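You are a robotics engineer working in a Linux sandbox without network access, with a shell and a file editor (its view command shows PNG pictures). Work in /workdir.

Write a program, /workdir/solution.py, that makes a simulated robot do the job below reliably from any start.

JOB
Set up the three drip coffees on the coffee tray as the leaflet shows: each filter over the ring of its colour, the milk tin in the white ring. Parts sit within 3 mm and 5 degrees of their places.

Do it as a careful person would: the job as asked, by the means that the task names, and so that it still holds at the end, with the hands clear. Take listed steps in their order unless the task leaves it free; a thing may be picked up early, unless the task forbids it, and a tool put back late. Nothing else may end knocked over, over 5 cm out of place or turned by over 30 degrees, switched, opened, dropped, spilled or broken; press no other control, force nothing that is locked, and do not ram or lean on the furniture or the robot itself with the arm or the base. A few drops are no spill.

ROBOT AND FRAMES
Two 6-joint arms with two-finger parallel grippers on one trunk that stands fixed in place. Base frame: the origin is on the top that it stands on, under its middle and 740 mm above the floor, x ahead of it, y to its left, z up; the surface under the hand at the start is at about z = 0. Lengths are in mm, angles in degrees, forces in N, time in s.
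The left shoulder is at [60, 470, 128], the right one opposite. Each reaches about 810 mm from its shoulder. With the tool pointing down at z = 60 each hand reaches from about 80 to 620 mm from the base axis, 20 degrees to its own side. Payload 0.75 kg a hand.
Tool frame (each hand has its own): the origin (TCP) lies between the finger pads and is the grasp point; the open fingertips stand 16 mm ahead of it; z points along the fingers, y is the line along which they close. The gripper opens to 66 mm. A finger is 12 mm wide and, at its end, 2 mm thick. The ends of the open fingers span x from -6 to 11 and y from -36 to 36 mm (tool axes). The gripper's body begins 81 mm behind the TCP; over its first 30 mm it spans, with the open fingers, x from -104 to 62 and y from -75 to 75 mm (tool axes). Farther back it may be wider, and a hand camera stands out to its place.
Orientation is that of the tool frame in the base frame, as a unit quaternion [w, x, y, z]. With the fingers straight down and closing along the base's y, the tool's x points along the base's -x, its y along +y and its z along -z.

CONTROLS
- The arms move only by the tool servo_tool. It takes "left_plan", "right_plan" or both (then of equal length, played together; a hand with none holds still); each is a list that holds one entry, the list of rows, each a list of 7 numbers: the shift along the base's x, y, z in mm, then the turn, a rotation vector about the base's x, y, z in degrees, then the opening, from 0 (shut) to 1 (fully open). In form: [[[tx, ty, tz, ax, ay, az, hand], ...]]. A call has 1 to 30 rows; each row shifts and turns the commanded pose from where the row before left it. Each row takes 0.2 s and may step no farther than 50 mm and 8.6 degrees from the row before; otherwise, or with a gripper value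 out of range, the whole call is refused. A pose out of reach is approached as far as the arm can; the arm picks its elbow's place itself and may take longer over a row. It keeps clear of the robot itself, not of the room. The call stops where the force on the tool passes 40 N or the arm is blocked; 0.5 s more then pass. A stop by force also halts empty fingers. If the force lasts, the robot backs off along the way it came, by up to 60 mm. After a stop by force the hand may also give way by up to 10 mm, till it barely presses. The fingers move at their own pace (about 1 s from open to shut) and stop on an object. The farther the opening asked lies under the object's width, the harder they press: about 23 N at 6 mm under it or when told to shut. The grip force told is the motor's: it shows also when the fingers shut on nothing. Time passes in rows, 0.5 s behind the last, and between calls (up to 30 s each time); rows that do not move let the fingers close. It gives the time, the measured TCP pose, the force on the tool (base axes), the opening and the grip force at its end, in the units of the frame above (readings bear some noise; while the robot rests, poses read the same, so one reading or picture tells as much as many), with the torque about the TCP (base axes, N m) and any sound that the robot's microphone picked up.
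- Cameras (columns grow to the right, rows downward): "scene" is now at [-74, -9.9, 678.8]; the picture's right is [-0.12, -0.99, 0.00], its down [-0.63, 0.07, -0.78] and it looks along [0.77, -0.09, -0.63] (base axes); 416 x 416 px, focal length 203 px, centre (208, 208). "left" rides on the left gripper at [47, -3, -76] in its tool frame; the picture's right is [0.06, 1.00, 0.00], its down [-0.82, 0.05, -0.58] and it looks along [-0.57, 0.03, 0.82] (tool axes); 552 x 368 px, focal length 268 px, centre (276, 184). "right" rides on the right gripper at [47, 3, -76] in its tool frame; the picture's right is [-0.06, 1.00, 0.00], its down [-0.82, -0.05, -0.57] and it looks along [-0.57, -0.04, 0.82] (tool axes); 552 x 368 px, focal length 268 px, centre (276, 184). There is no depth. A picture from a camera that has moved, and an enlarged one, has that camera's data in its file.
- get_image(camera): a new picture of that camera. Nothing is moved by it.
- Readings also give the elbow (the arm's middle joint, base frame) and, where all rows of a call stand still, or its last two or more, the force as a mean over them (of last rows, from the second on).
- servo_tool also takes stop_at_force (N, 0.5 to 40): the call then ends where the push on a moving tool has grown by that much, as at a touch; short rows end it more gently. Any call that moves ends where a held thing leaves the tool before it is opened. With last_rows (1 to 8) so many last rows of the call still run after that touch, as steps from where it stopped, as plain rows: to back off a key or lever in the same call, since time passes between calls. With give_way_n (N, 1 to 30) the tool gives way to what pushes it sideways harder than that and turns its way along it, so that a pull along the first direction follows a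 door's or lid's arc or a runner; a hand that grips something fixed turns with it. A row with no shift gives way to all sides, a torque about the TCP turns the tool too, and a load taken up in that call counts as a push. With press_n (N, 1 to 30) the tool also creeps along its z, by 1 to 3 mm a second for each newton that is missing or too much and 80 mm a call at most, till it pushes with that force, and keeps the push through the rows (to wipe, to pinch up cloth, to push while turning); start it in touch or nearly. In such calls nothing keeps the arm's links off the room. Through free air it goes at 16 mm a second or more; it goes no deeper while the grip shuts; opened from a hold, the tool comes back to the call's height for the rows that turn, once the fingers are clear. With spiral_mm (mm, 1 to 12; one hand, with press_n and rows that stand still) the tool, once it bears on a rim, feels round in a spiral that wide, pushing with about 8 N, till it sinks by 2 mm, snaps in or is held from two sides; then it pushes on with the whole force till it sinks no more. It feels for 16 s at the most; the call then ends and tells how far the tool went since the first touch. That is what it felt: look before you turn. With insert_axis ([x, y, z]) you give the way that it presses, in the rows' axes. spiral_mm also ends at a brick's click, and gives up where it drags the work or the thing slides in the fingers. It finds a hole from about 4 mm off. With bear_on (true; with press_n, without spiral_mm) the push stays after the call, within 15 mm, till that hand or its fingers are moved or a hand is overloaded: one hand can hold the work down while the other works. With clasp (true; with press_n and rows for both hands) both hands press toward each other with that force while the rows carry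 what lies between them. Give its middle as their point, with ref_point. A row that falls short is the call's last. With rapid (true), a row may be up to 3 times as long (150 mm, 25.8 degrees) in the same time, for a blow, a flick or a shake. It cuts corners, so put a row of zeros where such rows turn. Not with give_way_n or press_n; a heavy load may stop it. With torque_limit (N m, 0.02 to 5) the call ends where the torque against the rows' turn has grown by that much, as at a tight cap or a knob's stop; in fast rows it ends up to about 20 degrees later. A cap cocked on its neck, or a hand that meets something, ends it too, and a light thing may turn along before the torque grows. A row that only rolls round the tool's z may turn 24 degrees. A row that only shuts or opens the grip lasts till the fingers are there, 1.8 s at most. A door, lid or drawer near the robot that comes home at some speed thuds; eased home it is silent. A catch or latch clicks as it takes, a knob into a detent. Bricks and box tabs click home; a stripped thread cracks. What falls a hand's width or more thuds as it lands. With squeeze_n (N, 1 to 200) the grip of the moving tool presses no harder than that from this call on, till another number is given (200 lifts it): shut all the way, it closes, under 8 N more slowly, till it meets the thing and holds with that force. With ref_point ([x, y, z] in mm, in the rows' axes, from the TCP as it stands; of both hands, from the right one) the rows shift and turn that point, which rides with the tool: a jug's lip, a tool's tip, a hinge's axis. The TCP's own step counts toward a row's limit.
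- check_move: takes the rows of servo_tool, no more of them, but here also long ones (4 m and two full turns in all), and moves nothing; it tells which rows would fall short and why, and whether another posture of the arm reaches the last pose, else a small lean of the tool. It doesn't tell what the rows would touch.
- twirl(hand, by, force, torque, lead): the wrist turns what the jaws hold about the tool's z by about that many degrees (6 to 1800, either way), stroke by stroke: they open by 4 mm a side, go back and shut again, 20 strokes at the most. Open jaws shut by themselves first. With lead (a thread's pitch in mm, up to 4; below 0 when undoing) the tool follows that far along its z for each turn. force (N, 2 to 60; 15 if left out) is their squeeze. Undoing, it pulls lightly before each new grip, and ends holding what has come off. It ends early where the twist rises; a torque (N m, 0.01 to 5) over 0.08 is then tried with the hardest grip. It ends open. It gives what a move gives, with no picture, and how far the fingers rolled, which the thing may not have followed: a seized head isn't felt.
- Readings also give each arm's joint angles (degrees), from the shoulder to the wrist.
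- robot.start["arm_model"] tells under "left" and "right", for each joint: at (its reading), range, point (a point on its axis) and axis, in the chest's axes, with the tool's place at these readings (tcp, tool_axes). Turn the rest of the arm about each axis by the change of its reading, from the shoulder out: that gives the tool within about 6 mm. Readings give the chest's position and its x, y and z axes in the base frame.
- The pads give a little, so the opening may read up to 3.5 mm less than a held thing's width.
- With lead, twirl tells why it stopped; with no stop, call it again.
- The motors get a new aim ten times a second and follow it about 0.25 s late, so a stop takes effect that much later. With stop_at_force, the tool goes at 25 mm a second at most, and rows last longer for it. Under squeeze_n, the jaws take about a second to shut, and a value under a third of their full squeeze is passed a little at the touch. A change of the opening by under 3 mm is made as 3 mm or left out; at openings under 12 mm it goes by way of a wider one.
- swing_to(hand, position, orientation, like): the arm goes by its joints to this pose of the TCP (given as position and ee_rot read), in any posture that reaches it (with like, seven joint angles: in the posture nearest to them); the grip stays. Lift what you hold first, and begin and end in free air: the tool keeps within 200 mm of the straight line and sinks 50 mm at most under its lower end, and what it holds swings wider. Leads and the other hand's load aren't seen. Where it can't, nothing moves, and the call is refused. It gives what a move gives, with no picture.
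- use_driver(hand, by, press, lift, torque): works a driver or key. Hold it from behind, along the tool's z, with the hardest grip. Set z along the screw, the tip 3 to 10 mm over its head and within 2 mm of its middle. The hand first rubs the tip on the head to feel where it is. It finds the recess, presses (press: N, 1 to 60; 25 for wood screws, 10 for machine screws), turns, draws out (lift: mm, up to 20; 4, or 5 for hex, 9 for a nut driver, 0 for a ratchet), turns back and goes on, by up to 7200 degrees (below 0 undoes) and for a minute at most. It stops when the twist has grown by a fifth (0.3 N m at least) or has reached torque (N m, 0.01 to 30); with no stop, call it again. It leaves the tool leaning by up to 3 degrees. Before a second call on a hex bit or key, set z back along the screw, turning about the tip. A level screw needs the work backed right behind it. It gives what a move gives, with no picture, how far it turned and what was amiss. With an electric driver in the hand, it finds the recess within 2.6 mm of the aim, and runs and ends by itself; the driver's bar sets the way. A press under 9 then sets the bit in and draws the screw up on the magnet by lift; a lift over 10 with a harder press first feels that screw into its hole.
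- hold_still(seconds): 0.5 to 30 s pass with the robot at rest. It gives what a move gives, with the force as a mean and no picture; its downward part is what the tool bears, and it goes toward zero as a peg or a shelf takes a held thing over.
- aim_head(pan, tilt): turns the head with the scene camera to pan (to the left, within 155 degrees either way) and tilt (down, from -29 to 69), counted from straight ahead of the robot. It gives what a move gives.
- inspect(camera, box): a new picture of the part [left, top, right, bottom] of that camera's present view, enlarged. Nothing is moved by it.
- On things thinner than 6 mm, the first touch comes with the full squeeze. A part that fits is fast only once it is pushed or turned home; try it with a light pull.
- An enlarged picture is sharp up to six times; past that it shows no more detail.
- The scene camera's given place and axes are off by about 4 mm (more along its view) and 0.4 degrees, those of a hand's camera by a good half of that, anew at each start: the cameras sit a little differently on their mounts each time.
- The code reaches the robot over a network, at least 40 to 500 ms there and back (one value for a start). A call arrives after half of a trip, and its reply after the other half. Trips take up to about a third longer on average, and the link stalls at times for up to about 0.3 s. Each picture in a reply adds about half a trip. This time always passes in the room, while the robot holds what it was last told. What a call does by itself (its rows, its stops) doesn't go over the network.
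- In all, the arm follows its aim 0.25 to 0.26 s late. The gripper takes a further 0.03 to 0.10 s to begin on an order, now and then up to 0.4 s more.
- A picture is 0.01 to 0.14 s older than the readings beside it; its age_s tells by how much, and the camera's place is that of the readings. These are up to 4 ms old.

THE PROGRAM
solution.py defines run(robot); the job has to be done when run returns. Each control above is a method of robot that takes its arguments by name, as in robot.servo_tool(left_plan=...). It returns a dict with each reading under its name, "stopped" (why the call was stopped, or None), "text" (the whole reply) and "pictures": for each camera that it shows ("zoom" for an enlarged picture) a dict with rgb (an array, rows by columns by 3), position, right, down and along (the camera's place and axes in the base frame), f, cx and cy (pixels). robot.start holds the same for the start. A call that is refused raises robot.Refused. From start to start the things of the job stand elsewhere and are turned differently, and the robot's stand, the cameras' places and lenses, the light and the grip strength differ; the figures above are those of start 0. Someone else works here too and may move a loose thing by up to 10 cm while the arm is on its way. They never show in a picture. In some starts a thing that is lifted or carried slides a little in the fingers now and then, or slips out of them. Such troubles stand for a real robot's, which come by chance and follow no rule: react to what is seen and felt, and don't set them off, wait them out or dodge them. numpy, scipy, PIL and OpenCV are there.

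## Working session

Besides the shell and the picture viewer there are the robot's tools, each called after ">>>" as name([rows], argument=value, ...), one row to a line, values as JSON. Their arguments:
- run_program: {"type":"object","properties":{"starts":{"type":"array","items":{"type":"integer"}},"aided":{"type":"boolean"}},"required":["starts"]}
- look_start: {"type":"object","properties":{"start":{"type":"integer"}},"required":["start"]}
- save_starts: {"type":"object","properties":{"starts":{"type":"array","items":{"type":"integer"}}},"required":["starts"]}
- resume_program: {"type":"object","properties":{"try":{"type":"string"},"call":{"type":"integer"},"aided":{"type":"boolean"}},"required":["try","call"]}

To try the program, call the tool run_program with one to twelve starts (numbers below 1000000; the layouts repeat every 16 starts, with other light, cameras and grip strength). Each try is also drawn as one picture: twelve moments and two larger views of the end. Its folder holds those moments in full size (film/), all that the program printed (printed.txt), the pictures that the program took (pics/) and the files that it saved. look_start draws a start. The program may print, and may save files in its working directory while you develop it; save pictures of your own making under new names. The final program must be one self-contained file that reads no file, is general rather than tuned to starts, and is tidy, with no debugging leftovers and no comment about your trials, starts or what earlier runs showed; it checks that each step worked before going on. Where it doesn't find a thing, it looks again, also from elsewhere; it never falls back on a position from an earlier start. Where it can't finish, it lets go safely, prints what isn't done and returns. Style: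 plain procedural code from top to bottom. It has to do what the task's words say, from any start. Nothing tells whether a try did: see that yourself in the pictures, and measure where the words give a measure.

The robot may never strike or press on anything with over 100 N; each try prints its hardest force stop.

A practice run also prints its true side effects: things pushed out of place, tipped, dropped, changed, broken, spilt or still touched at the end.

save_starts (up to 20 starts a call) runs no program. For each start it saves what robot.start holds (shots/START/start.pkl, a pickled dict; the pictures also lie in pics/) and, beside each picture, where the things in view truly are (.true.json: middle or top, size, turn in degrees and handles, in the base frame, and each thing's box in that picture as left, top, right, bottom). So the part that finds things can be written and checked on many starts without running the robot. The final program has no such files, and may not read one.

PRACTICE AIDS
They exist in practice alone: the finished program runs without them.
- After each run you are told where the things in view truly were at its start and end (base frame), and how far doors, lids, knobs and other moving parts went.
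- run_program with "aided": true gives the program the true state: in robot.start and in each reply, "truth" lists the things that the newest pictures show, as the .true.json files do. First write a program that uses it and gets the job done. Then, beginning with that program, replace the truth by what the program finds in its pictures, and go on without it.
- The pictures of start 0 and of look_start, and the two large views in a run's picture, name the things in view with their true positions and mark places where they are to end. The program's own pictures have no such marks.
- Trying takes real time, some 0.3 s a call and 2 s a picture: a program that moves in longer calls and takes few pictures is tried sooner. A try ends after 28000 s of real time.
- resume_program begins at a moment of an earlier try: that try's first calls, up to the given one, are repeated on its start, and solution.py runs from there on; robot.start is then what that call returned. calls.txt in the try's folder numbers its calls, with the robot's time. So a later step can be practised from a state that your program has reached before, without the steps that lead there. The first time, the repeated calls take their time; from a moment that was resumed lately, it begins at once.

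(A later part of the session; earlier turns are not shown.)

>>> run_program(starts=[2,8,13,3,5,6,7,10,12,14,15], aided=true)

```text
start 2: the program ran to its end; ended at 905 s after 484 calls; force stops 0; side effects: none; picture: runs/014_start2/film.png
truly, at the start (base frame, mm): coffee tray middle [482.0, -20.0, 21.0], turned 90.0 degrees; small drip glass middle [376.0, -445.0, 40.0], turned 10.0 degrees; red drip plate middle [502.0, -277.0, 17.0], turned 90.0 degrees; red filter chamber middle [391.0, 130.0, 39.0], turned 2.0 degrees; coffee press disc middle [483.0, -183.0, 24.0], turned 155.0 degrees; red filter lid middle [670.0, -22.0, 21.0], turned 14.0 degrees; small drip glass middle [390.0, -322.0, 48.0], turned 105.0 degrees; gold drip plate middle [502.0, 139.0, 17.0], turned 90.0 degrees; gold filter chamber middle [397.0, -179.0, 39.0], turned 180.0 degrees; coffee press disc middle [617.0, -308.0, 24.0], turned -168.0 degrees; small drip glass middle [364.0, 251.0, 48.0], turned -65.0 degrees; teal drip plate middle [635.0, -201.0, 17.0], turned 119.0 degrees; teal filter chamber middle [513.0, -440.0, 35.0], turned 72.0 degrees; coffee press disc middle [578.0, 293.0, 24.0], turned -59.0 degrees; teal filter lid middle [502.0, 237.0, 23.0], turned 90.0 degrees; small milk tin middle [677.0, 253.0, 31.0], turned -128.0 degrees
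truly, at the end (base frame, mm): coffee tray middle [482.0, -20.0, 21.0], turned 90.0 degrees; small drip glass middle [535.0, -73.0, 62.0], turned 46.0 degrees; red drip plate middle [432.0, -71.0, 105.0], turned 112.0 degrees; red filter chamber middle [432.0, -73.0, 135.0], turned -90.0 degrees; coffee press disc middle [534.0, -71.0, 142.0], turned 145.0 degrees; red filter lid middle [669.0, -23.0, 21.0], turned 13.0 degrees; small drip glass middle [431.0, -72.0, 62.0], turned 128.0 degrees; gold drip plate middle [430.0, 30.0, 105.0], turned 65.0 degrees; gold filter chamber middle [430.0, 30.0, 135.0], turned -90.0 degrees; gold filter lid middle [430.0, 30.0, 175.0], turned -28.0 degrees; small drip glass middle [431.0, 31.0, 62.0], turned -79.0 degrees; teal drip plate middle [535.0, -71.0, 105.0], turned 134.0 degrees; teal filter chamber middle [534.0, -71.0, 135.0], turned 89.0 degrees; coffee press disc middle [429.0, 31.0, 142.0], turned -91.0 degrees; teal filter lid middle [534.0, -72.0, 175.0], turned 0.0 degrees; small milk tin middle [535.0, 31.0, 48.0], turned -154.0 degrees
the hand was stopped
the hand was stopped
no move was found
no move was found
no move was found

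start 8: the program ran to its end; ended at 387 s after 221 calls; force stops 0; side effects: none; picture: runs/014_start8/film.png
truly, at the start (base frame, mm): coffee tray middle [482.0, -20.0, 21.0], turned 90.0 degrees; small drip glass middle [380.0, -435.0, 45.0], turned -63.0 degrees; red drip plate middle [502.0, -277.0, 17.0], turned 90.0 degrees; red filter chamber middle [397.0, 139.0, 39.0], turned 180.0 degrees; coffee press disc middle [536.0, -166.0, 24.0], turned 173.0 degrees; red filter lid middle [661.0, -23.0, 23.0], turned 41.0 degrees; small drip glass middle [401.0, -321.0, 48.0], turned -81.0 degrees; gold drip plate middle [502.0, 139.0, 17.0], turned 90.0 degrees; gold filter chamber middle [397.0, -179.0, 39.0], turned 180.0 degrees; coffee press disc middle [607.0, -277.0, 24.0], turned 90.0 degrees; gold filter lid middle [617.0, -415.0, 23.0], turned 132.0 degrees; small drip glass middle [549.0, 373.0, 48.0], turned -161.0 degrees; teal drip plate middle [671.0, -159.0, 14.0], turned -152.0 degrees; teal filter chamber middle [492.0, -450.0, 31.0], turned -93.0 degrees; coffee press disc middle [655.0, 300.0, 24.0], turned 138.0 degrees; teal filter lid middle [502.0, 237.0, 23.0], turned 90.0 degrees
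truly, at the end (base frame, mm): coffee tray middle [482.0, -20.0, 21.0], turned 90.0 degrees; small drip glass middle [534.0, -73.0, 62.0], turned -32.0 degrees; red drip plate middle [502.0, -277.0, 17.0], turned 90.0 degrees; red filter chamber middle [397.0, 139.0, 39.0], turned -180.0 degrees; coffee press disc middle [536.0, -166.0, 24.0], turned 173.0 degrees; red filter lid middle [592.0, -207.0, 23.0], turned 54.0 degrees; small drip glass middle [430.0, -73.0, 62.0], turned -55.0 degrees; gold drip plate middle [502.0, 139.0, 17.0], turned 90.0 degrees; gold filter chamber middle [397.0, -179.0, 39.0], turned -180.0 degrees; coffee press disc middle [607.0, -277.0, 24.0], turned 90.0 degrees; gold filter lid middle [617.0, -415.0, 23.0], turned 132.0 degrees; small drip glass middle [429.0, 32.0, 62.0], turned 162.0 degrees; teal drip plate middle [671.0, -159.0, 14.0], turned -152.0 degrees; teal filter chamber middle [492.0, -450.0, 31.0], turned -93.0 degrees; coffee press disc middle [655.0, 300.0, 24.0], turned 138.0 degrees; teal filter lid middle [537.0, -370.0, 23.0], turned 35.0 degrees
the part isn't where it was
no move was found
no move was found
no move was found
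no move was found

start 13: the program ran to its end; ended at 1056 s after 515 calls; force stops 0; side effects: none; picture: runs/014_start13/film.png
truly, at the start (base frame, mm): coffee tray middle [482.0, -70.0, 21.0], turned 90.0 degrees; small drip glass middle [390.0, -495.0, 44.0], turned 121.0 degrees; red drip plate middle [502.0, -327.0, 17.0], turned 90.0 degrees; red filter chamber middle [397.0, 89.0, 39.0], turned 180.0 degrees; coffee press disc middle [502.0, -229.0, 24.0], turned 90.0 degrees; red filter lid middle [672.0, 108.0, 20.0], turned 158.0 degrees; small drip glass middle [412.0, -371.0, 48.0], turned 163.0 degrees; gold drip plate middle [668.0, -38.0, 15.0], turned -159.0 degrees; gold filter chamber middle [371.0, -247.0, 39.0], turned 26.0 degrees; coffee press disc middle [609.0, -352.0, 24.0], turned -178.0 degrees; gold filter lid middle [647.0, -442.0, 23.0], turned 26.0 degrees; small drip glass middle [606.0, 282.0, 48.0], turned 122.0 degrees; teal drip plate middle [671.0, -205.0, 14.0], turned -174.0 degrees; teal filter chamber middle [491.0, -482.0, 37.0], turned 172.0 degrees; coffee press disc middle [558.0, 178.0, 24.0], turned -38.0 degrees; teal filter lid middle [415.0, 198.0, 23.0], turned -179.0 degrees
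truly, at the end (base frame, mm): coffee tray middle [482.0, -70.0, 21.0], turned 90.0 degrees; red drip plate middle [432.0, -123.0, 105.0], turned 115.0 degrees; red filter chamber middle [433.0, -122.0, 135.0], turned -83.0 degrees; red filter lid middle [433.0, -124.0, 175.0], turned 131.0 degrees; small drip glass middle [431.0, -122.0, 62.0], turned -170.0 degrees; gold drip plate middle [430.0, -18.0, 105.0], turned -113.0 degrees; gold filter chamber middle [430.0, -18.0, 135.0], turned 90.0 degrees; gold filter lid middle [431.0, -18.0, 175.0], turned 75.0 degrees; small drip glass middle [431.0, -19.0, 62.0], turned 89.0 degrees; teal drip plate middle [536.0, -122.0, 105.0], turned -161.0 degrees; teal filter chamber middle [536.0, -122.0, 135.0], turned -90.0 degrees; teal filter lid middle [535.0, -122.0, 175.0], turned 135.0 degrees; orange t-shirt middle [313.0, 458.0, 32.0], its own corners (two of the hem, then the upper outer ends) [[317.0, 379.0, 1.0], [309.0, 451.0, 1.0], [411.0, 507.0, 1.0], [236.0, 403.0, 1.0]], the middle of its top edge [336.0, 542.0, 5.0], 20% lying open
the part didn't get to its place

start 3: the program ran to its end; ended at 909 s after 484 calls; force stops 0; side effects: none; picture: runs/014_start3/film.png
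truly, at the start (base frame, mm): coffee tray middle [482.0, -20.0, 21.0], turned 90.0 degrees; small drip glass middle [458.0, -447.0, 40.0], turned -160.0 degrees; red drip plate middle [462.0, -307.0, 17.0], turned 85.0 degrees; red filter chamber middle [628.0, 148.0, 39.0], turned 130.0 degrees; coffee press disc middle [552.0, -188.0, 24.0], turned -23.0 degrees; red filter lid middle [649.0, 21.0, 23.0], turned -75.0 degrees; small drip glass middle [369.0, -280.0, 48.0], turned -101.0 degrees; gold drip plate middle [502.0, 139.0, 17.0], turned 90.0 degrees; gold filter chamber middle [397.0, -179.0, 39.0], turned 180.0 degrees; coffee press disc middle [594.0, -275.0, 24.0], turned 144.0 degrees; small drip glass middle [403.0, 211.0, 48.0], turned 3.0 degrees; teal drip plate middle [644.0, -110.0, 17.0], turned 95.0 degrees; teal filter chamber middle [533.0, -436.0, 36.0], turned -94.0 degrees; coffee press disc middle [646.0, 304.0, 24.0], turned -59.0 degrees; teal filter lid middle [502.0, 237.0, 23.0], turned 90.0 degrees; small milk tin middle [331.0, 344.0, 32.0], turned 76.0 degrees
truly, at the end (base frame, mm): coffee tray middle [482.0, -20.0, 21.0], turned 90.0 degrees; small drip glass middle [534.0, -71.0, 62.0], turned -123.0 degrees; red drip plate middle [432.0, -71.0, 105.0], turned 111.0 degrees; red filter chamber middle [432.0, -72.0, 135.0], turned 90.0 degrees; coffee press disc middle [535.0, -72.0, 142.0], turned -13.0 degrees; red filter lid middle [432.0, -71.0, 175.0], turned -100.0 degrees; small drip glass middle [430.0, -72.0, 62.0], turned -85.0 degrees; gold drip plate middle [430.0, 31.0, 105.0], turned 77.0 degrees; gold filter chamber middle [431.0, 32.0, 135.0], turned -90.0 degrees; gold filter lid middle [431.0,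 33.0, 175.0], turned 163.0 degrees; small drip glass middle [430.0, 31.0, 62.0], turned -10.0 degrees; teal drip plate middle [535.0, -73.0, 105.0], turned 68.0 degrees; teal filter chamber middle [535.0, -73.0, 135.0], turned -90.0 degrees; coffee press disc middle [431.0, 32.0, 142.0], turned -93.0 degrees; teal filter lid middle [535.0, -74.0, 175.0], turned 111.0 degrees; small milk tin middle [535.0, 31.0, 48.0], turned 46.0 degrees

start 5: the program ran to its end; ended at 870 s after 435 calls; force stops 0; side effects: none; picture: runs/014_start5/film.png
truly, at the start (base frame, mm): coffee tray middle [482.0, -20.0, 21.0], turned 90.0 degrees; small drip glass middle [371.0, -386.0, 48.0], turned 62.0 degrees; red drip plate middle [502.0, -277.0, 17.0], turned 90.0 degrees; red filter chamber middle [397.0, 139.0, 39.0], turned 180.0 degrees; coffee press disc middle [502.0, -179.0, 24.0], turned 90.0 degrees; red filter lid middle [655.0, 161.0, 23.0], turned 114.0 degrees; small drip glass middle [371.0, -280.0, 48.0], turned 4.0 degrees; gold drip plate middle [502.0, 139.0, 17.0], turned 90.0 degrees; gold filter chamber middle [397.0, -179.0, 39.0], turned 180.0 degrees; coffee press disc middle [624.0, -311.0, 24.0], turned 175.0 degrees; gold filter lid middle [647.0, -417.0, 23.0], turned 73.0 degrees; small drip glass middle [566.0, 358.0, 48.0], turned -13.0 degrees; teal drip plate middle [649.0, -184.0, 17.0], turned 102.0 degrees; teal filter chamber middle [506.0, -405.0, 39.0], turned 134.0 degrees; coffee press disc middle [633.0, 266.0, 24.0], turned -179.0 degrees; teal filter lid middle [323.0, 267.0, 19.0], turned 16.0 degrees
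truly, at the end (base frame, mm): coffee tray middle [482.0, -20.0, 21.0], turned 90.0 degrees; small drip glass middle [534.0, -72.0, 62.0], turned 87.0 degrees; red drip plate middle [432.0, -71.0, 105.0], turned 113.0 degrees; red filter chamber middle [432.0, -70.0, 135.0], turned 89.0 degrees; red filter lid middle [432.0, -70.0, 175.0], turned 86.0 degrees; small drip glass middle [431.0, -72.0, 62.0], turned 20.0 degrees; gold drip plate middle [431.0, 32.0, 105.0], turned 65.0 degrees; gold filter chamber middle [431.0, 33.0, 135.0], turned -90.0 degrees; gold filter lid middle [432.0, 33.0, 175.0], turned 122.0 degrees; small drip glass middle [430.0, 32.0, 62.0], turned -50.0 degrees; teal drip plate middle [535.0, -71.0, 105.0], turned 118.0 degrees; teal filter chamber middle [535.0, -70.0, 135.0], turned 91.0 degrees; teal filter lid middle [537.0, -69.0, 175.0], turned 36.0 degrees; orange t-shirt middle [313.0, 508.0, 32.0], its own corners (two of the hem, then the upper outer ends) [[317.0, 429.0, 1.0], [309.0, 501.0, 1.0], [411.0, 557.0, 1.0], [236.0, 453.0, 1.0]], the middle of its top edge [336.0, 592.0, 5.0], 20% lying open

start 6: the program ran to its end; ended at 937 s after 463 calls; force stops 0; side effects: none; picture: runs/014_start6/film.png
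truly, at the start (base frame, mm): coffee tray middle [482.0, -20.0, 21.0], turned 90.0 degrees; small drip glass middle [357.0, -402.0, 48.0], turned -60.0 degrees; red drip plate middle [502.0, -277.0, 17.0], turned 90.0 degrees; red filter chamber middle [388.0, 192.0, 39.0], turned -113.0 degrees; coffee press disc middle [502.0, -179.0, 24.0], turned 90.0 degrees; red filter lid middle [681.0, 73.0, 19.0], turned -167.0 degrees; small drip glass middle [372.0, -310.0, 48.0], turned 129.0 degrees; gold drip plate middle [502.0, 139.0, 17.0], turned 90.0 degrees; gold filter chamber middle [384.0, -219.0, 39.0], turned 7.0 degrees; coffee press disc middle [587.0, -275.0, 24.0], turned 157.0 degrees; gold filter lid middle [634.0, -376.0, 23.0], turned -135.0 degrees; small drip glass middle [607.0, 236.0, 48.0], turned -155.0 degrees; teal drip plate middle [649.0, -107.0, 17.0], turned -159.0 degrees; teal filter chamber middle [520.0, -403.0, 39.0], turned 69.0 degrees; coffee press disc middle [618.0, 334.0, 24.0], turned -36.0 degrees; teal filter lid middle [502.0, 237.0, 23.0], turned 90.0 degrees
truly, at the end (base frame, mm): coffee tray middle [482.0, -20.0, 21.0], turned 90.0 degrees; small drip glass middle [533.0, -73.0, 62.0], turned -33.0 degrees; red drip plate middle [431.0, -72.0, 105.0], turned 113.0 degrees; red filter chamber middle [431.0, -72.0, 135.0], turned -88.0 degrees; red filter lid middle [431.0, -73.0, 175.0], turned 171.0 degrees; small drip glass middle [430.0, -72.0, 62.0], turned 149.0 degrees; gold drip plate middle [433.0, 32.0, 105.0], turned 76.0 degrees; gold filter chamber middle [433.0, 32.0, 135.0], turned 86.0 degrees; gold filter lid middle [433.0, 32.0, 175.0], turned -92.0 degrees; small drip glass middle [431.0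, 32.0, 62.0], turned 178.0 degrees; teal drip plate middle [535.0, -72.0, 105.0], turned 173.0 degrees; teal filter chamber middle [534.0, -71.0, 135.0], turned 90.0 degrees; teal filter lid middle [535.0, -71.0, 175.0], turned 38.0 degrees; orange t-shirt middle [313.0, 508.0, 32.0], its own corners (two of the hem, then the upper outer ends) [[317.0, 429.0, 1.0], [309.0, 501.0, 1.0], [411.0, 557.0, 1.0], [236.0, 453.0, 1.0]], the middle of its top edge [336.0, 592.0, 5.0], 20% lying open
the part didn't get to its place

start 7: the program ran to its end; ended at 875 s after 466 calls; force stops 0; side effects: none; picture: runs/014_start7/film.png
truly, at the start (base frame, mm): coffee tray middle [482.0, -20.0, 21.0], turned 90.0 degrees; small drip glass middle [365.0, -443.0, 44.0], turned -145.0 degrees; red drip plate middle [502.0, -277.0, 17.0], turned 90.0 degrees; red filter chamber middle [361.0, 181.0, 39.0], turned -73.0 degrees; coffee press disc middle [502.0, -179.0, 24.0], turned 90.0 degrees; red filter lid middle [638.0, 159.0, 23.0], turned 34.0 degrees; small drip glass middle [376.0, -279.0, 48.0], turned 177.0 degrees; gold drip plate middle [502.0, 139.0, 17.0], turned 90.0 degrees; gold filter chamber middle [382.0, -178.0, 39.0], turned -82.0 degrees; coffee press disc middle [592.0, -290.0, 24.0], turned -81.0 degrees; gold filter lid middle [618.0, -446.0, 15.0], turned -123.0 degrees; small drip glass middle [470.0, 240.0, 48.0], turned -75.0 degrees; teal drip plate middle [660.0, -137.0, 17.0], turned 149.0 degrees; teal filter chamber middle [506.0, -413.0, 39.0], turned -24.0 degrees; coffee press disc middle [684.0, 291.0, 20.0], turned -36.0 degrees; teal filter lid middle [551.0, 326.0, 23.0], turned 90.0 degrees
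truly, at the end (base frame, mm): coffee tray middle [482.0, -20.0, 21.0], turned 90.0 degrees; small drip glass middle [535.0, -72.0, 62.0], turned -112.0 degrees; red drip plate middle [430.0, -72.0, 105.0], turned 113.0 degrees; red filter chamber middle [430.0, -72.0, 135.0], turned -90.0 degrees; red filter lid middle [430.0, -72.0, 175.0], turned 7.0 degrees; small drip glass middle [429.0, -72.0, 62.0], turned -167.0 degrees; gold drip plate middle [432.0, 31.0, 105.0], turned 76.0 degrees; gold filter chamber middle [433.0, 30.0, 135.0], turned -91.0 degrees; gold filter lid middle [433.0, 31.0, 175.0], turned -74.0 degrees; small drip glass middle [431.0, 31.0, 62.0], turned -107.0 degrees; teal drip plate middle [535.0, -71.0, 105.0], turned 148.0 degrees; teal filter chamber middle [535.0, -71.0, 135.0], turned 90.0 degrees; teal filter lid middle [535.0, -71.0, 175.0], turned 62.0 degrees; orange t-shirt middle [313.0, 508.0, 32.0], its own corners (two of the hem, then the upper outer ends) [[317.0, 429.0, 1.0], [309.0, 501.0, 1.0], [411.0, 557.0, 1.0], [236.0, 453.0, 1.0]], the middle of its top edge [336.0, 592.0, 5.0], 20% lying open
the part isn't where it was

start 10: the program ran to its end; ended at 356 s after 186 calls; force stops 0; side effects: none; picture: runs/014_start10/film.png
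truly, at the start (base frame, mm): coffee tray middle [482.0, -70.0, 21.0], turned 90.0 degrees; small drip glass middle [397.0, -425.0, 48.0], turned 90.0 degrees; red drip plate middle [512.0, -334.0, 17.0], turned 105.0 degrees; red filter chamber middle [397.0, 89.0, 39.0], turned 180.0 degrees; coffee press disc middle [673.0, -154.0, 22.0], turned 115.0 degrees; red filter lid middle [653.0, 45.0, 23.0], turned 4.0 degrees; small drip glass middle [397.0, -327.0, 48.0], turned 90.0 degrees; gold drip plate middle [502.0, 89.0, 17.0], turned 90.0 degrees; gold filter chamber middle [396.0, -254.0, 39.0], turned 175.0 degrees; coffee press disc middle [626.0, -390.0, 24.0], turned 61.0 degrees; gold filter lid middle [591.0, -499.0, 15.0], turned 49.0 degrees; small drip glass middle [317.0, 259.0, 44.0], turned 48.0 degrees; teal drip plate middle [628.0, -293.0, 17.0], turned 170.0 degrees; teal filter chamber middle [480.0, -468.0, 39.0], turned 105.0 degrees; coffee press disc middle [417.0, 204.0, 24.0], turned -4.0 degrees; teal filter lid middle [502.0, 187.0, 23.0], turned 90.0 degrees
truly, at the end (base frame, mm): coffee tray middle [482.0, -70.0, 21.0], turned 90.0 degrees; small drip glass middle [397.0, -425.0, 48.0], turned 90.0 degrees; red drip plate middle [512.0, -334.0, 17.0], turned 105.0 degrees; red filter chamber middle [482.0, -221.0, 39.0], turned -102.0 degrees; coffee press disc middle [554.0, -418.0, 24.0], turned 117.0 degrees; red filter lid middle [653.0, 45.0, 23.0], turned 4.0 degrees; small drip glass middle [397.0, -327.0, 48.0], turned 90.0 degrees; gold drip plate middle [502.0, 89.0, 17.0], turned 90.0 degrees; gold filter chamber middle [396.0, -254.0, 39.0], turned 175.0 degrees; coffee press disc middle [626.0, -390.0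, 24.0], turned 61.0 degrees; gold filter lid middle [591.0, -499.0, 15.0], turned 49.0 degrees; small drip glass middle [317.0, 259.0, 44.0], turned 48.0 degrees; teal drip plate middle [628.0, -293.0, 17.0], turned 170.0 degrees; teal filter chamber middle [480.0, -468.0, 39.0], turned 105.0 degrees; coffee press disc middle [417.0, 204.0, 24.0], turned -4.0 degrees; teal filter lid middle [488.0, -77.0, 37.0], turned 73.0 degrees
the hand was stopped
the part isn't where it was
the part isn't where it was
the part isn't where it was
the part isn't where it was

start 12: the program ran to its end; ended at 273 s after 178 calls; force stops 0; side effects: none; picture: runs/014_start12/film.png
truly, at the start (base frame, mm): coffee tray middle [482.0, -20.0, 21.0], turned 90.0 degrees; small drip glass middle [360.0, -408.0, 48.0], turned -169.0 degrees; red drip plate middle [502.0, -277.0, 17.0], turned 90.0 degrees; red filter chamber middle [390.0, 150.0, 39.0], turned 16.0 degrees; coffee press disc middle [523.0, -196.0, 24.0], turned -100.0 degrees; red filter lid middle [651.0, 34.0, 23.0], turned 22.0 degrees; small drip glass middle [397.0, -277.0, 48.0], turned 90.0 degrees; gold drip plate middle [502.0, 139.0, 17.0], turned 90.0 degrees; gold filter chamber middle [397.0, -179.0, 39.0], turned 180.0 degrees; coffee press disc middle [601.0, -312.0, 24.0], turned -114.0 degrees; gold filter lid middle [625.0, -408.0, 23.0], turned -39.0 degrees; small drip glass middle [313.0, 360.0, 44.0], turned 93.0 degrees; teal drip plate middle [674.0, -186.0, 14.0], turned -119.0 degrees; teal filter chamber middle [527.0, -409.0, 39.0], turned -104.0 degrees; coffee press disc middle [590.0, 252.0, 24.0], turned -169.0 degrees; teal filter lid middle [674.0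, 228.0, 20.0], turned -76.0 degrees
truly, at the end (base frame, mm): coffee tray middle [482.0, -20.0, 21.0], turned 90.0 degrees; small drip glass middle [312.0, -333.0, 27.0], turned 177.0 degrees; red drip plate middle [502.0, -277.0, 17.0], turned 90.0 degrees; red filter chamber middle [390.0, 150.0, 39.0], turned 16.0 degrees; coffee press disc middle [523.0, -196.0, 24.0], turned -100.0 degrees; red filter lid middle [482.0, 242.0, 23.0], turned 6.0 degrees; small drip glass middle [431.0, -72.0, 62.0], turned 107.0 degrees; gold drip plate middle [502.0, 139.0, 17.0], turned 90.0 degrees; gold filter chamber middle [397.0, -179.0, 39.0], turned -180.0 degrees; coffee press disc middle [601.0, -312.0, 24.0], turned -114.0 degrees; gold filter lid middle [625.0, -408.0, 23.0], turned -39.0 degrees; small drip glass middle [431.0, 31.0, 62.0], turned 66.0 degrees; teal drip plate middle [674.0, -186.0, 14.0], turned -119.0 degrees; teal filter chamber middle [527.0, -409.0, 39.0], turned -103.0 degrees; coffee press disc middle [590.0, 252.0, 24.0], turned -169.0 degrees; teal filter lid middle [674.0, 228.0, 20.0], turned -76.0 degrees
the part didn't get to its place
no move was found
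no move was found
no move was found
no move was found

start 14: the program ran to its end; ended at 1191 s after 511 calls; force stops 0; side effects: none; picture: runs/014_start14/film.png
truly, at the start (base frame, mm): coffee tray middle [487.0, -26.0, 21.0], turned 89.0 degrees; small drip glass middle [357.0, -396.0, 48.0], turned -137.0 degrees; red drip plate middle [503.0, -284.0, 17.0], turned 89.0 degrees; red filter chamber middle [405.0, 134.0, 39.0], turned 179.0 degrees; coffee press disc middle [677.0, -88.0, 22.0], turned -30.0 degrees; red filter lid middle [655.0, 41.0, 23.0], turned 22.0 degrees; small drip glass middle [408.0, -281.0, 48.0], turned 15.0 degrees; gold drip plate middle [510.0, 132.0, 17.0], turned 89.0 degrees; gold filter chamber middle [400.0, -184.0, 39.0], turned 179.0 degrees; coffee press disc middle [644.0, -333.0, 24.0], turned -139.0 degrees; gold filter lid middle [633.0, -427.0, 23.0], turned 44.0 degrees; small drip glass middle [372.0, 244.0, 48.0], turned -173.0 degrees; teal drip plate middle [610.0, -187.0, 17.0], turned 89.0 degrees; teal filter chamber middle [512.0, -450.0, 31.0], turned -45.0 degrees; coffee press disc middle [609.0, 307.0, 24.0], turned 172.0 degrees; teal filter lid middle [511.0, 230.0, 23.0], turned 89.0 degrees
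truly, at the end (base frame, mm): coffee tray middle [487.0, -26.0, 21.0], turned 89.0 degrees; small drip glass middle [435.0, -78.0, 62.0], turned -104.0 degrees; red drip plate middle [436.0, -77.0, 105.0], turned 112.0 degrees; red filter chamber middle [435.0, -78.0, 135.0], turned 89.0 degrees; red filter lid middle [434.0, -77.0, 175.0], turned 7.0 degrees; small drip glass middle [539.0, -78.0, 62.0], turned 26.0 degrees; gold drip plate middle [437.0, 25.0, 105.0], turned 75.0 degrees; gold filter chamber middle [437.0, 25.0, 135.0], turned -92.0 degrees; coffee press disc middle [540.0, -80.0, 142.0], turned -113.0 degrees; gold filter lid middle [437.0, 26.0, 175.0], turned 93.0 degrees; small drip glass middle [437.0, 26.0, 62.0], turned 173.0 degrees; teal drip plate middle [539.0, -79.0, 105.0], turned 102.0 degrees; teal filter chamber middle [539.0, -80.0, 135.0], turned -91.0 degrees; coffee press disc middle [438.0, 25.0, 142.0], turned 138.0 degrees; teal filter lid middle [540.0, -79.0, 175.0], turned 25.0 degrees; small milk tin middle [541.0, 24.0, 48.0], turned 68.0 degrees

start 15: the program ran to its end; ended at 948 s after 408 calls; force stops 0; side effects: none; picture: runs/014_start15/film.png
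truly, at the start (base frame, mm): coffee tray middle [481.0, -18.0, 21.0], turned 90.0 degrees; small drip glass middle [377.0, -395.0, 48.0], turned 125.0 degrees; red drip plate middle [501.0, -275.0, 17.0], turned 90.0 degrees; red filter chamber middle [396.0, 141.0, 39.0], turned 180.0 degrees; coffee press disc middle [501.0, -177.0, 24.0], turned 90.0 degrees; red filter lid middle [672.0, 63.0, 20.0], turned -162.0 degrees; small drip glass middle [396.0, -275.0, 48.0], turned 90.0 degrees; gold drip plate middle [501.0, 141.0, 17.0], turned 90.0 degrees; gold filter chamber middle [396.0, -177.0, 39.0], turned 180.0 degrees; coffee press disc middle [606.0, -275.0, 24.0], turned 90.0 degrees; gold filter lid middle [621.0, -355.0, 23.0], turned 147.0 degrees; small drip glass middle [437.0, 237.0, 48.0], turned -126.0 degrees; teal drip plate middle [606.0, -177.0, 17.0], turned 90.0 degrees; teal filter chamber middle [500.0, -373.0, 39.0], turned 180.0 degrees; coffee press disc middle [644.0, 234.0, 24.0], turned 87.0 degrees; teal filter lid middle [587.0, 361.0, 23.0], turned -114.0 degrees
truly, at the end (base frame, mm): coffee tray middle [481.0, -18.0, 21.0], turned 90.0 degrees; small drip glass middle [532.0, -70.0, 62.0], turned 151.0 degrees; red drip plate middle [429.0, -70.0, 105.0], turned 137.0 degrees; red filter chamber middle [429.0, -70.0, 135.0], turned 90.0 degrees; red filter lid middle [672.0, 63.0, 20.0], turned -162.0 degrees; small drip glass middle [429.0, -70.0, 62.0], turned 107.0 degrees; gold drip plate middle [430.0, 35.0, 105.0], turned 76.0 degrees; gold filter chamber middle [430.0, 34.0, 135.0], turned -90.0 degrees; gold filter lid middle [621.0, -355.0, 23.0], turned 147.0 degrees; small drip glass middle [429.0, 35.0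, 62.0], turned -144.0 degrees; teal drip plate middle [532.0, -70.0, 105.0], turned 102.0 degrees; teal filter chamber middle [532.0, -71.0, 135.0], turned -91.0 degrees; teal filter lid middle [587.0, 361.0, 23.0], turned -114.0 degrees; orange t-shirt middle [313.0, 508.0, 32.0], its own corners (two of the hem, then the upper outer ends) [[317.0, 429.0, 1.0], [309.0, 501.0, 1.0], [411.0, 557.0, 1.0], [236.0, 453.0, 1.0]], the middle of its top edge [336.0, 592.0, 5.0], 20% lying open
the hand was stopped
no move was found
the part isn't where it was
the part isn't where it was
no move was found
```

```bash
cd /workdir; ls runs/014_start2; for s in 2 8 10 12 15; do echo "=== $s"; grep -v "look f\|reach True\|follow True" runs/014_start$s/notes.txt | cut -c1-220; done
```

```text
calls.txt
film
film.png
log.pkl
notes.txt
pics
printed.txt
solution.py
=== 2
 15 MOVE t6 lid:teal [498. 238.   8.] -> [477. -19.  22.] left lean 24 take 0 put 0 cost 14
 36 MOVE t71 lid:teal [478. -19.  22.] -> [ 549. -368.    8.] right lean 19 take 36 put -24 cost 10
 68 MOVE t136 lid:red [662. -21.   6.] -> [ 550. -170.   15.] right lean 68 take 0 put 24 cost 51
 76    reach False 5 [0.4 0.1 9.8]
 77 TROUBLE the hand was stopped
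 90 RESURVEY gone [] new [] missing []
 90 MOVE t169 tin: [667. 254.   6.] -> white left lean 36 take 0 put 0 cost 6
121    ok off [ 1.7 -0.6  0. ] 
121 MOVE t230 glass: [ 372. -444.   -1.] -> teal right lean 19 take 0 put 0 cost 1
143    ok off [ 1.  -1.2  0. ] 
143 MOVE t272 glass: [360. 252.   8.] -> gold left lean 8 take 0 put 0 cost 0
164    ok off [ 1.  -1.1  0. ] 
164 MOVE t315 glass: [ 385. -321.    8.] -> red right lean 8 take 0 put 0 cost 0
186    ok off [ 0.9 -0.1  0. ] 
186 MOVE t360 plate:teal [ 630. -200.    8.] -> teal right lean 19 take 0 put 0 cost 1
207    ok off [ 1.9  0.1 73.5] 
207 MOVE t396 plate:gold [497. 140.   8.] -> gold left lean 14 take 12 put 0 cost 1
229    ok off [ 1.7 -1.5 73.5] 
229 MOVE t440 plate:red [ 497. -276.    8.] -> red right lean 8 take 0 put 0 cost 0
257    ok off [-0.2  0.8 73.5] 
257 MOVE t491 chamber:teal [ 510. -433.    3.] -> teal right lean 28 take 12 put -6 cost 3
274    ok off [ 0.4  0.5 82.4] yaw -0.5
274 MOVE t524 chamber:gold [ 392. -178.    8.] -> gold right lean 32 take -60 put 18 cost 7
296    ok off [ 1.1 -0.4 82.6] yaw 0.2
296 MOVE t566 chamber:red [387. 131.   8.] -> red left lean 36 take 60 put -21 cost 9
317    ok off [ 0.8 -1.4 82.2] yaw -1.3
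317 MOVE t612 disc: [ 478. -182.    8.] -> teal right lean 28 take 12 put 0 cost 7
341    ok off [  0.2  -0.1 104.6] 
341 MOVE t659 disc: [574. 294.   8.] -> gold left lean 19 take 0 put 0 cost 2
367    ok off [ -0.2   0.8 104.6] 
367 MOVE t712 disc: [ 612. -307.    8.] -> red right lean 14 take 0 put 0 cost 1
392    ok off [ -0.2  -0.5 104.5] 
392 MOVE t763 lid:teal [ 550. -368.    8.] -> teal right lean 28 take 0 put 0 cost 3
417    ok off [  0.2   0.2 138.7] 
417 MOVE t808 lid:gold [ 618. -447.    0.] -> gold right lean 32 take 0 put 0 cost 3
436    reach False 5 [-0.8 -1.9 -7. ]
438 TROUBLE the hand was stopped
451 RESURVEY gone [('lid:gold', [426.0, 33.0, 174.0])] new [] missing [('lid', 'gold')]
462 RESURVEY gone [] new [] missing [('lid', 'gold')]
473 RESURVEY gone [] new [] missing [('lid', 'gold')]
484 RESURVEY gone [] new [] missing [('lid', 'gold')]
484 END cpu 104
=== 8
 15 MOVE t6 lid:teal [490. 235.   8.] -> [471. -22.  22.] left lean 24 take 0 put 0 cost 11
 39 MOVE t75 lid:teal [471. -22.  22.] -> [ 528. -371.    8.] right lean 14 take 0 put 0 cost 6
 68 MOVE t138 lid:red [651. -24.   8.] -> [ 581. -209.    8.] right lean 48 take 0 put 24 cost 20
 96 MOVE t195 tin: [309. 351.   6.] -> white left lean 24 take -36 put 0 cost 3
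100 TROUBLE the part isn't where it was
112 RESURVEY gone [('tin:', [309.0, 351.0, 6.0])] new [] missing [('tin', None)]
112 MOVE t215 glass: [ 372. -427.    7.] -> teal right lean 19 take 0 put 0 cost 1
133    ok off [-0.5 -0.5  0. ] 
133 MOVE t263 glass: [536. 371.   8.] -> gold left lean 8 take 0 put 0 cost 0
155    ok off [-0.4  0.2  0. ] 
155 MOVE t310 glass: [ 392. -324.    8.] -> red right lean 0 take 0 put 0 cost 0
175    ok off [-0.4 -0.8  0. ] 
188 RESURVEY gone [] new [] missing [('tin', None)]
199 RESURVEY gone [] new [] missing [('tin', None)]
210 RESURVEY gone [] new [] missing [('tin', None)]
221 RESURVEY gone [] new [] missing [('tin', None)]
221 END cpu 62
=== 10
 13 MOVE t6 chamber:red [395.  91.   8.] -> [481. -68.  22.] left lean 36 take -84 put 10 cost 18
 40 MOVE t80 chamber:red [480. -68.  22.] -> [ 481. -220.    8.] right lean 14 take 0 put 0 cost 5
 63 MOVE t128 disc: [ 669. -152.    6.] -> [481. -68.  22.] right lean 52 take 0 put 24 cost 25
 81 MOVE t166 disc: [481. -69.  22.] -> [ 554. -417.    8.] right lean 8 take 0 put 0 cost 7
100 MOVE t208 lid:teal [500. 189.   8.] -> [481. -68.  22.] left lean 32 take 0 put 0 cost 14
117    reach False 5 [ 0.4 -0.8  9.7]
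119 TROUBLE the hand was stopped
130 RESURVEY gone [('lid:teal', [479.0, -67.0, 30.0])] new [('lid:teal', [498.0, -77.0, 8.0])] missing []
130 MOVE t260 lid:teal [498. -77.   8.] -> [ 625. -201.    8.] right lean 19 take -60 put 0 cost 14
133 TROUBLE the part isn't where it was
144 RESURVEY gone [] new [] missing []
144 MOVE t285 lid:teal [498. -77.   8.] -> [ 625. -201.    8.] right lean 19 take -60 put 0 cost 14
147 TROUBLE the part isn't where it was
158 RESURVEY gone [] new [] missing []
158 MOVE t308 lid:teal [498. -77.   8.] -> [ 625. -201.    8.] right lean 19 take -60 put 0 cost 14
161 TROUBLE the part isn't where it was
172 RESURVEY gone [] new [] missing []
172 MOVE t331 lid:teal [498. -77.   8.] -> [ 625. -201.    8.] right lean 19 take -60 put 0 cost 14
175 TROUBLE the part isn't where it was
186 RESURVEY gone [] new [] missing []
186 END cpu 82
=== 12
 15 MOVE t5 lid:red [655.  38.   8.] -> [486. 246.   8.] left lean 48 take 0 put -24 cost 22
 38 MOVE t76 tin: [584. 351.   8.] -> white left lean 24 take 0 put 0 cost 2
 57    ok off [ 0.4 -0.1  0. ] 
 57 MOVE t109 glass: [ 366. -405.    8.] -> teal right lean 24 take 0 put 0 cost 2
 73 STOPPED servo_tool stopped in row 12 (right hand): the held thing left the tool; the commanded pose is now the measured one
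 73 SOUND thud
 74    follow False [-175.2 -332.9   84.4]
 76 TROUBLE the part didn't get to its place
 88 RESURVEY gone [('glass:', [364.0, -404.0, 22.0])] new [] missing [('glass', None)]
 88 MOVE t156 glass: [323. 364.   4.] -> gold left lean 8 take 0 put 0 cost 0
110    ok off [ 1.3 -0.7  0. ] 
110 MOVE t202 glass: [ 403. -274.    8.] -> red right lean 8 take 0 put 0 cost 0
132    ok off [0.5 0.4 0. ] 
145 RESURVEY gone [] new [] missing [('glass', None)]
156 RESURVEY gone [] new [] missing [('glass', None)]
167 RESURVEY gone [] new [] missing [('glass', None)]
178 RESURVEY gone [] new [] missing [('glass', None)]
178 END cpu 71
=== 15
 15 MOVE t7 tin: [316. 324.   8.] -> white left lean 24 take 0 put 0 cost 2
 44    ok off [ 0.2 -0.3  0. ] 
 44 MOVE t104 glass: [ 366. -395.    8.] -> teal right lean 19 take 0 put 0 cost 1
 70    ok off [-0.7  0.4  0. ] 
 70 MOVE t171 glass: [426. 237.   8.] -> gold left lean 8 take 0 put 0 cost 0
 89    ok off [-0.   0.5  0. ] 
 89 MOVE t219 glass: [ 384. -275.    8.] -> red right lean 8 take 0 put 0 cost 0
109    ok off [0.2 0.2 0. ] 
109 MOVE t267 plate:teal [ 594. -177.    8.] -> teal right lean 19 take 0 put 0 cost 1
135    ok off [-1.8 -0.3 73.5] 
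135 MOVE t318 plate:gold [490. 141.   8.] -> gold left lean 8 take 0 put 0 cost 0
158    ok off [-1.3  1.  73.5] 
158 MOVE t371 plate:red [ 489. -275.    8.] -> red right lean 8 take -24 put 0 cost 1
185    ok off [ 0.5  0.7 73.5] 
185 MOVE t430 chamber:teal [ 489. -373.    8.] -> teal right lean 24 take -48 put 14 cost 4
207    ok off [-1.7 -0.1 81.9] yaw 0.2
207 MOVE t477 chamber:gold [ 384. -177.    8.] -> gold right lean 28 take -60 put 17 cost 6
233    ok off [-0.9  0.6 82.4] yaw -0.1
233 MOVE t530 chamber:red [385. 141.   8.] -> red left lean 36 take 48 put -30 cost 10
266    ok off [-0.1  0.1 82. ] yaw 0.1
266 MOVE t601 disc: [ 489. -177.    8.] -> teal right lean 28 take 12 put 0 cost 6
287    reach False 5 [1.1 0.7 6.5]
289 TROUBLE the hand was stopped
302 RESURVEY gone [('disc:', [521.0, -71.0, 179.0])] new [] missing [('disc', None)]
302 MOVE t666 disc: [633. 233.   8.] -> gold left lean 14 take 0 put 0 cost 2
329    ok off [ -1.1   0.9 104.4] 
329 MOVE t744 disc: [ 594. -275.    8.] -> red right lean 8 take 0 put 0 cost 0
352    ok off [ -0.   -0.5 103.9] 
365 RESURVEY gone [] new [('disc:', [716.0, 286.0, 0.0])] missing []
365 MOVE t809 disc: [716. 286.   0.] -> teal left lean 52 take -12 put 0 cost 26
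368 TROUBLE the part isn't where it was
381 RESURVEY gone [] new [] missing []
381 MOVE t863 disc: [716. 286.  -0.] -> teal left lean 52 take -12 put 0 cost 26
384 TROUBLE the part isn't where it was
397 RESURVEY gone [('disc:', [716.0, 286.0, -0.0])] new [] missing [('disc', None)]
408 RESURVEY gone [] new [] missing [('disc', None)]
408 END cpu 138
```

```bash
cd /workdir; for s in 13 6 7; do echo "=== $s"; grep -B7 -A4 "TROUBLE" runs/014_start$s/notes.txt | cut -c1-220; done; echo == 12;  sed -n '/MOVE t109/,/RESURVEY/p' runs/014_start12/notes.txt | cut -c1-200; grep -h "STOPPED\|SOUND" runs/014*/notes.txt
```

```text
=== 13
401 MOVE t812 disc: [ 612. -350.    8.] -> red right lean 8 take 0 put 0 cost 0
405    look f0.81 d[ 0.3 -0.   0.1] [-0.   0.1  0. ] disc 0.97/89 [ 0.1 -0.1  0.1] [ 0.  -0.1  0. ]
406    reach True 1 [-0.2 -0.5  1.2]
408    reach True 2 [-0.  -0.4  0. ]
411    look f0.61 d[ 0.   0.1 -0. ] [0. 0. 0.] held 0.93 [-0.2 -0.   0.1] [-0.1  0.1 -0. ] w11.8
412 STOPPED servo_tool stopped in row 9 (right hand): the held thing left the tool; the commanded pose is now the measured one
413    follow False [ 169.1 -234.6  -63.1]
415 TROUBLE the part didn't get to its place
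427 RESURVEY gone [('disc:', [612.0, -350.0, 25.0])] new [('disc:', [606.0, -352.0, 8.0])] missing []
427 MOVE t851 disc: [ 606. -352.    8.] -> red right lean 8 take 0 put 0 cost 0
429    look f0.80 d[ 0.  -0.1  0.1] [-0.  0.  0.] disc 0.95/91 [ 0.2 -0.   0.1] [ 0.1 -0.1 -0. ]
430    reach True 1 [ 1.5  1.1 -0.2]
=== 6
333 MOVE t686 disc: [ 581. -272.    8.] -> red right lean 14 take 0 put 0 cost 1
337    look f0.79 d[ 0.2 -0.6  0.1] [ 0.   0.  -0.1] disc 0.92/94 [ 0.1 -0.1  0.3] [ 0.  -0.1  0. ]
339    reach True 2 [-0.  -0.2  1.9]
344    reach True 5 [-0.1  0.1  1. ]
347    look f0.54 d[0.1 0.1 0.3] [ 0. -0.  0.] held 0.93 [-0.4 -0.   0.2] [-0.1 -0.4  0. ] w12.0
348 STOPPED servo_tool stopped in row 11 (right hand): the held thing left the tool; the commanded pose is now the measured one
349    follow False [ 156.6 -202.   -32.3]
351 TROUBLE the part didn't get to its place
363 RESURVEY gone [('disc:', [582.0, -271.0, 24.0])] new [('disc:', [588.0, -266.0, 8.0])] missing []
363 MOVE t732 disc: [ 588. -266.    8.] -> red right lean 14 take 0 put 0 cost 1
365    look f0.79 d[ 0.  -0.2 -0.2] [-0.  0. -0.] disc 0.91/95 [ 0.3 -0.1  0.1] [ 0.1 -0.   0. ]
367    reach True 2 [ 1.3  0.3 -0.4]
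=== 7
151    reach True 1 [ 0.3 -0.1  1.6]
152    follow True [ 0.5 -0.1  1. ]
153    look f0.79 d[-0.  -0.  -0.1] [0. 0. 0.] held 0.75 [ 0.4 -0.  -0.2] [-0.   0.3 -0. ] w56.7
156    look f0.76 d[ 0.  -0.3 -0.1] [-0.1 -0.   0. ] glass 0.76/226 [0.  0.2 0.2] [ 0.1  0.2 -0. ]
156    ok off [ 0.6 -0.2  0. ] 
156 MOVE t298 glass: [477. 243.   8.] -> gold left lean 19 take 0 put 0 cost 1
160    look f0.43 d[ 0.1 -0.3  0.2] [-0.  -0.1 -0. ] glass 0.05/249 [ 0.  -0.6  0.4] [ 0.1  0.  -0. ]
160 TROUBLE the part isn't where it was
172 RESURVEY gone [('glass:', [477.0, 243.0, 8.0])] new [('glass:', [429.0, 324.0, 8.0])] missing []
172 MOVE t317 glass: [429. 324.   8.] -> gold left lean 19 take 0 put 0 cost 1
174    look f0.75 d[ 0.   0.1 -0.2] [ 0.  0. -0.] glass 0.77/236 [-0.3 -0.3  0. ] [-0.1  0.1  0. ]
175    reach True 1 [0.6 0.  0.7]
== 12
 57 MOVE t109 glass: [ 366. -405.    8.] -> teal right lean 24 take 0 put 0 cost 2
 62    look f0.76 d[1.1 8.5 4.3] [5.4 0.1 2. ]
 64    look f0.84 d[ 1.4 -1.7 -0.5] [-0.1  0.  -0.2]
 66    look f0.67 d[-0.7 -0.9  3.1] [-0.  -0.3  0. ] glass 0.68/216 [-0.2  0.1  0.1] [-0.  0.  0.]
 68    reach True 2 [-0.2 -0.9 -0.7]
 69    reach True 1 [0.3 0.1 0.8]
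 72    look f0.66 d[ 0.3  0.  -0.7] [ 0.1  0.1 -0. ] held 0.66 [-0.7 -1.6 -0.9] [ 1.  -0.5 -0.5] w56.6
 73 STOPPED servo_tool stopped in row 12 (right hand): the held thing left the tool; the commanded pose is now the measured one
 73 SOUND thud
 74    follow False [-175.2 -332.9   84.4]
 76 TROUBLE the part didn't get to its place
 88 RESURVEY gone [('glass:', [364.0, -404.0, 22.0])] new [] missing [('glass', None)]
 73 STOPPED servo_tool stopped in row 12 (right hand): the held thing left the tool; the commanded pose is now the measured one
 73 SOUND thud
412 STOPPED servo_tool stopped in row 9 (right hand): the held thing left the tool; the commanded pose is now the measured one
348 STOPPED servo_tool stopped in row 11 (right hand): the held thing left the tool; the commanded pose is now the measured one
```

View /workdir/runs/014_start12/film.png

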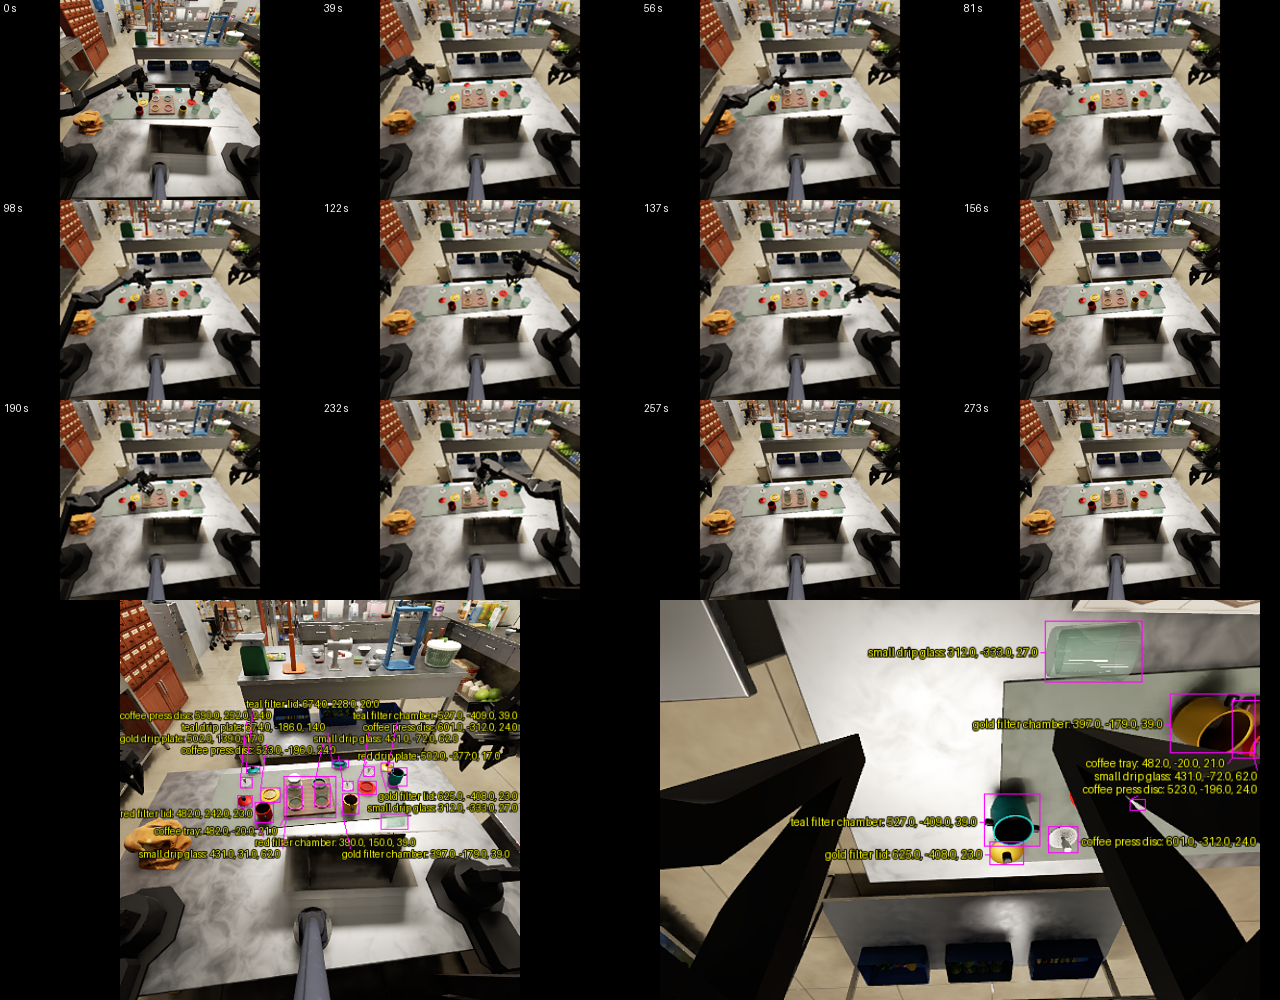

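```bash
cd /workdir; cat > dev/t20.py <<'E'
import pickle,sys,numpy as np
np.set_printoptions(precision=1,suppress=True,linewidth=200)
for run,n in (('014_start12',73),('014_start13',412),('014_start6',348)):
    L,S,H=pickle.load(open(f'runs/{run}/log.pkl','rb'))
    for k in range(n-3,n+2):
        name,kw,r=L[k]
        print(run,k,name,r.get('time'),r.get('right_position'),r.get('right_opening'),r.get('right_gripper_force'),r.get('right_ft_force'))
    rows=np.array(L[n][1]['right_plan'][0]); print(len(rows),np.cumsum(rows[:,2]))
    if n==73: print(L[n][2]['text'][:900]); print(L[n][2].keys())
E
python3 dev/t20.py; grep -n "" runs/013_start0/calls.txt | grep -v "servo_tool$\|get_image$\|inspect$" | head
```

```text
014_start12 70 servo_tool 142.0 [361.5, -405.5, 86.4] 56.6 13.3 [-0.1, -0.2, 3.8]
014_start12 71 servo_tool 143.8 [360.5, -406.0, 99.8] 56.6 13.4 [-0.5, 0.5, -3.2]
014_start12 72 get_image None None None None None
014_start12 73 servo_tool 147.7 [361.3, -407.4, 206.3] 25.5 0.0 [0.2, 0.8, -2.2]
014_start12 74 swing_to 148.4 [361.2, -407.3, 206.3] 1.5 0.0 [-0.3, 0.1, -0.1]
12 [ -3.2   0.6   7.5  17.8  30.5  44.7  59.3  73.5  86.1  96.4 103.2 105.7]
time: 147.7
left_position: [298.4, 426.2, 301.6]
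left_ee_rot: [0.003, 0.0, 1.0, -0.002]
left_ft_force: [0.9, 0.2, 0.5]
left_torque: [-0.05, 0.0, 0.03]
left_opening: 61.9
left_gripper_force: 0.0
left_joint angles: [10.3, -20.7, 0.0, 96.9, 0.2, 103.5, 10.3]
left_elbow: [11.1, 478.9, 430.1]
right_position: [361.3, -407.4, 206.3]
right_ee_rot: [0.188, -0.103, 0.977, -0.01]
right_ft_force: [0.2, 0.8, -2.2]
right_torque: [0.0, -0.04, -0.05]
right_opening: 25.5
right_gripper_force: 0.0
right_joint angles: [14.4, -23.0, 0.0, 119.8, -4.8, 62.1, 3.8]
right_elbow: [-0.9, -486.1, 427.1]
right joints allow a turn about the tool's z of: [170.0, -180.0]
chest position: [-0.0, 0.1, 128.1]
chest axes: [[1.0, 0.0, 0.0], [0.0, 1.0, 0.0], [0.0, 0.0, 1.0]]
head pan, tilt: [-5.9, 50.0]
heard: thud
stopped in row 12 (right hand): the held thing left the tool; the commanded pose is now the measured one
dict_keys(['stopped', 'text', 'time', 'left_position', 'left_ee_rot', 'left_ft_force', 'left_torque', 'left_opening', 'left_gripper_force', 'left_joint angles', 'left_elbow', 'right_position', 'right_ee_rot', 'right_ft_force', 'right_torque', 'right_opening', 'right_gripper_force', 'right_joint angles', 'right_elbow', "right joints allow a turn about the tool's z of", 'chest position', 'chest axes', 'head pan, tilt', 'heard', 'stopped in row 12 (right hand)', 'truth', 'pictures'])
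014_start13 409 servo_tool 834.9 [611.0, -354.3, 49.7] 11.8 15.2 [-5.7, -0.7, -0.6]
014_start13 410 servo_tool 836.8 [611.0, -354.3, 67.0] 11.8 14.7 [-1.1, 0.3, -3.1]
014_start13 411 get_image None None None None None
014_start13 412 servo_tool 839.7 [600.5, -356.6, 152.1] 0.0 1.8 [0.2, -0.4, -1.7]
014_start13 413 swing_to 840.6 [600.8, -357.0, 154.6] 0.0 1.9 [-6.3, -1.2, -1.5]
16 [ -2.4   2.8   8.6  17.6  29.2  42.7  57.8  73.6  89.8 105.6 104.  117.7 129.2 138.1 143.9 146. ]
014_start6 345 servo_tool 715.1 [586.7, -271.6, 52.4] 12.0 13.7 [4.7, 0.8, 0.7]
014_start6 346 servo_tool 717.1 [587.1, -271.3, 67.9] 12.0 15.7 [0.1, -0.5, -3.7]
014_start6 347 get_image None None None None None
014_start6 348 servo_tool 720.9 [586.6, -271.6, 185.8] 0.0 0.0 [-2.6, -0.7, -0.6]
014_start6 349 swing_to 721.8 [586.4, -271.7, 187.8] 0.0 0.2 [0.4, 0.6, -0.3]
15 [ -3.5   2.1   8.8  19.   32.1  47.3  63.9  81.2  98.4  98.6 113.6 126.6 136.6 143.1 145.5]
2:2 2.9 s swing_to
3:3 4.5 s swing_to
4:4 5.8 s aim_head
```

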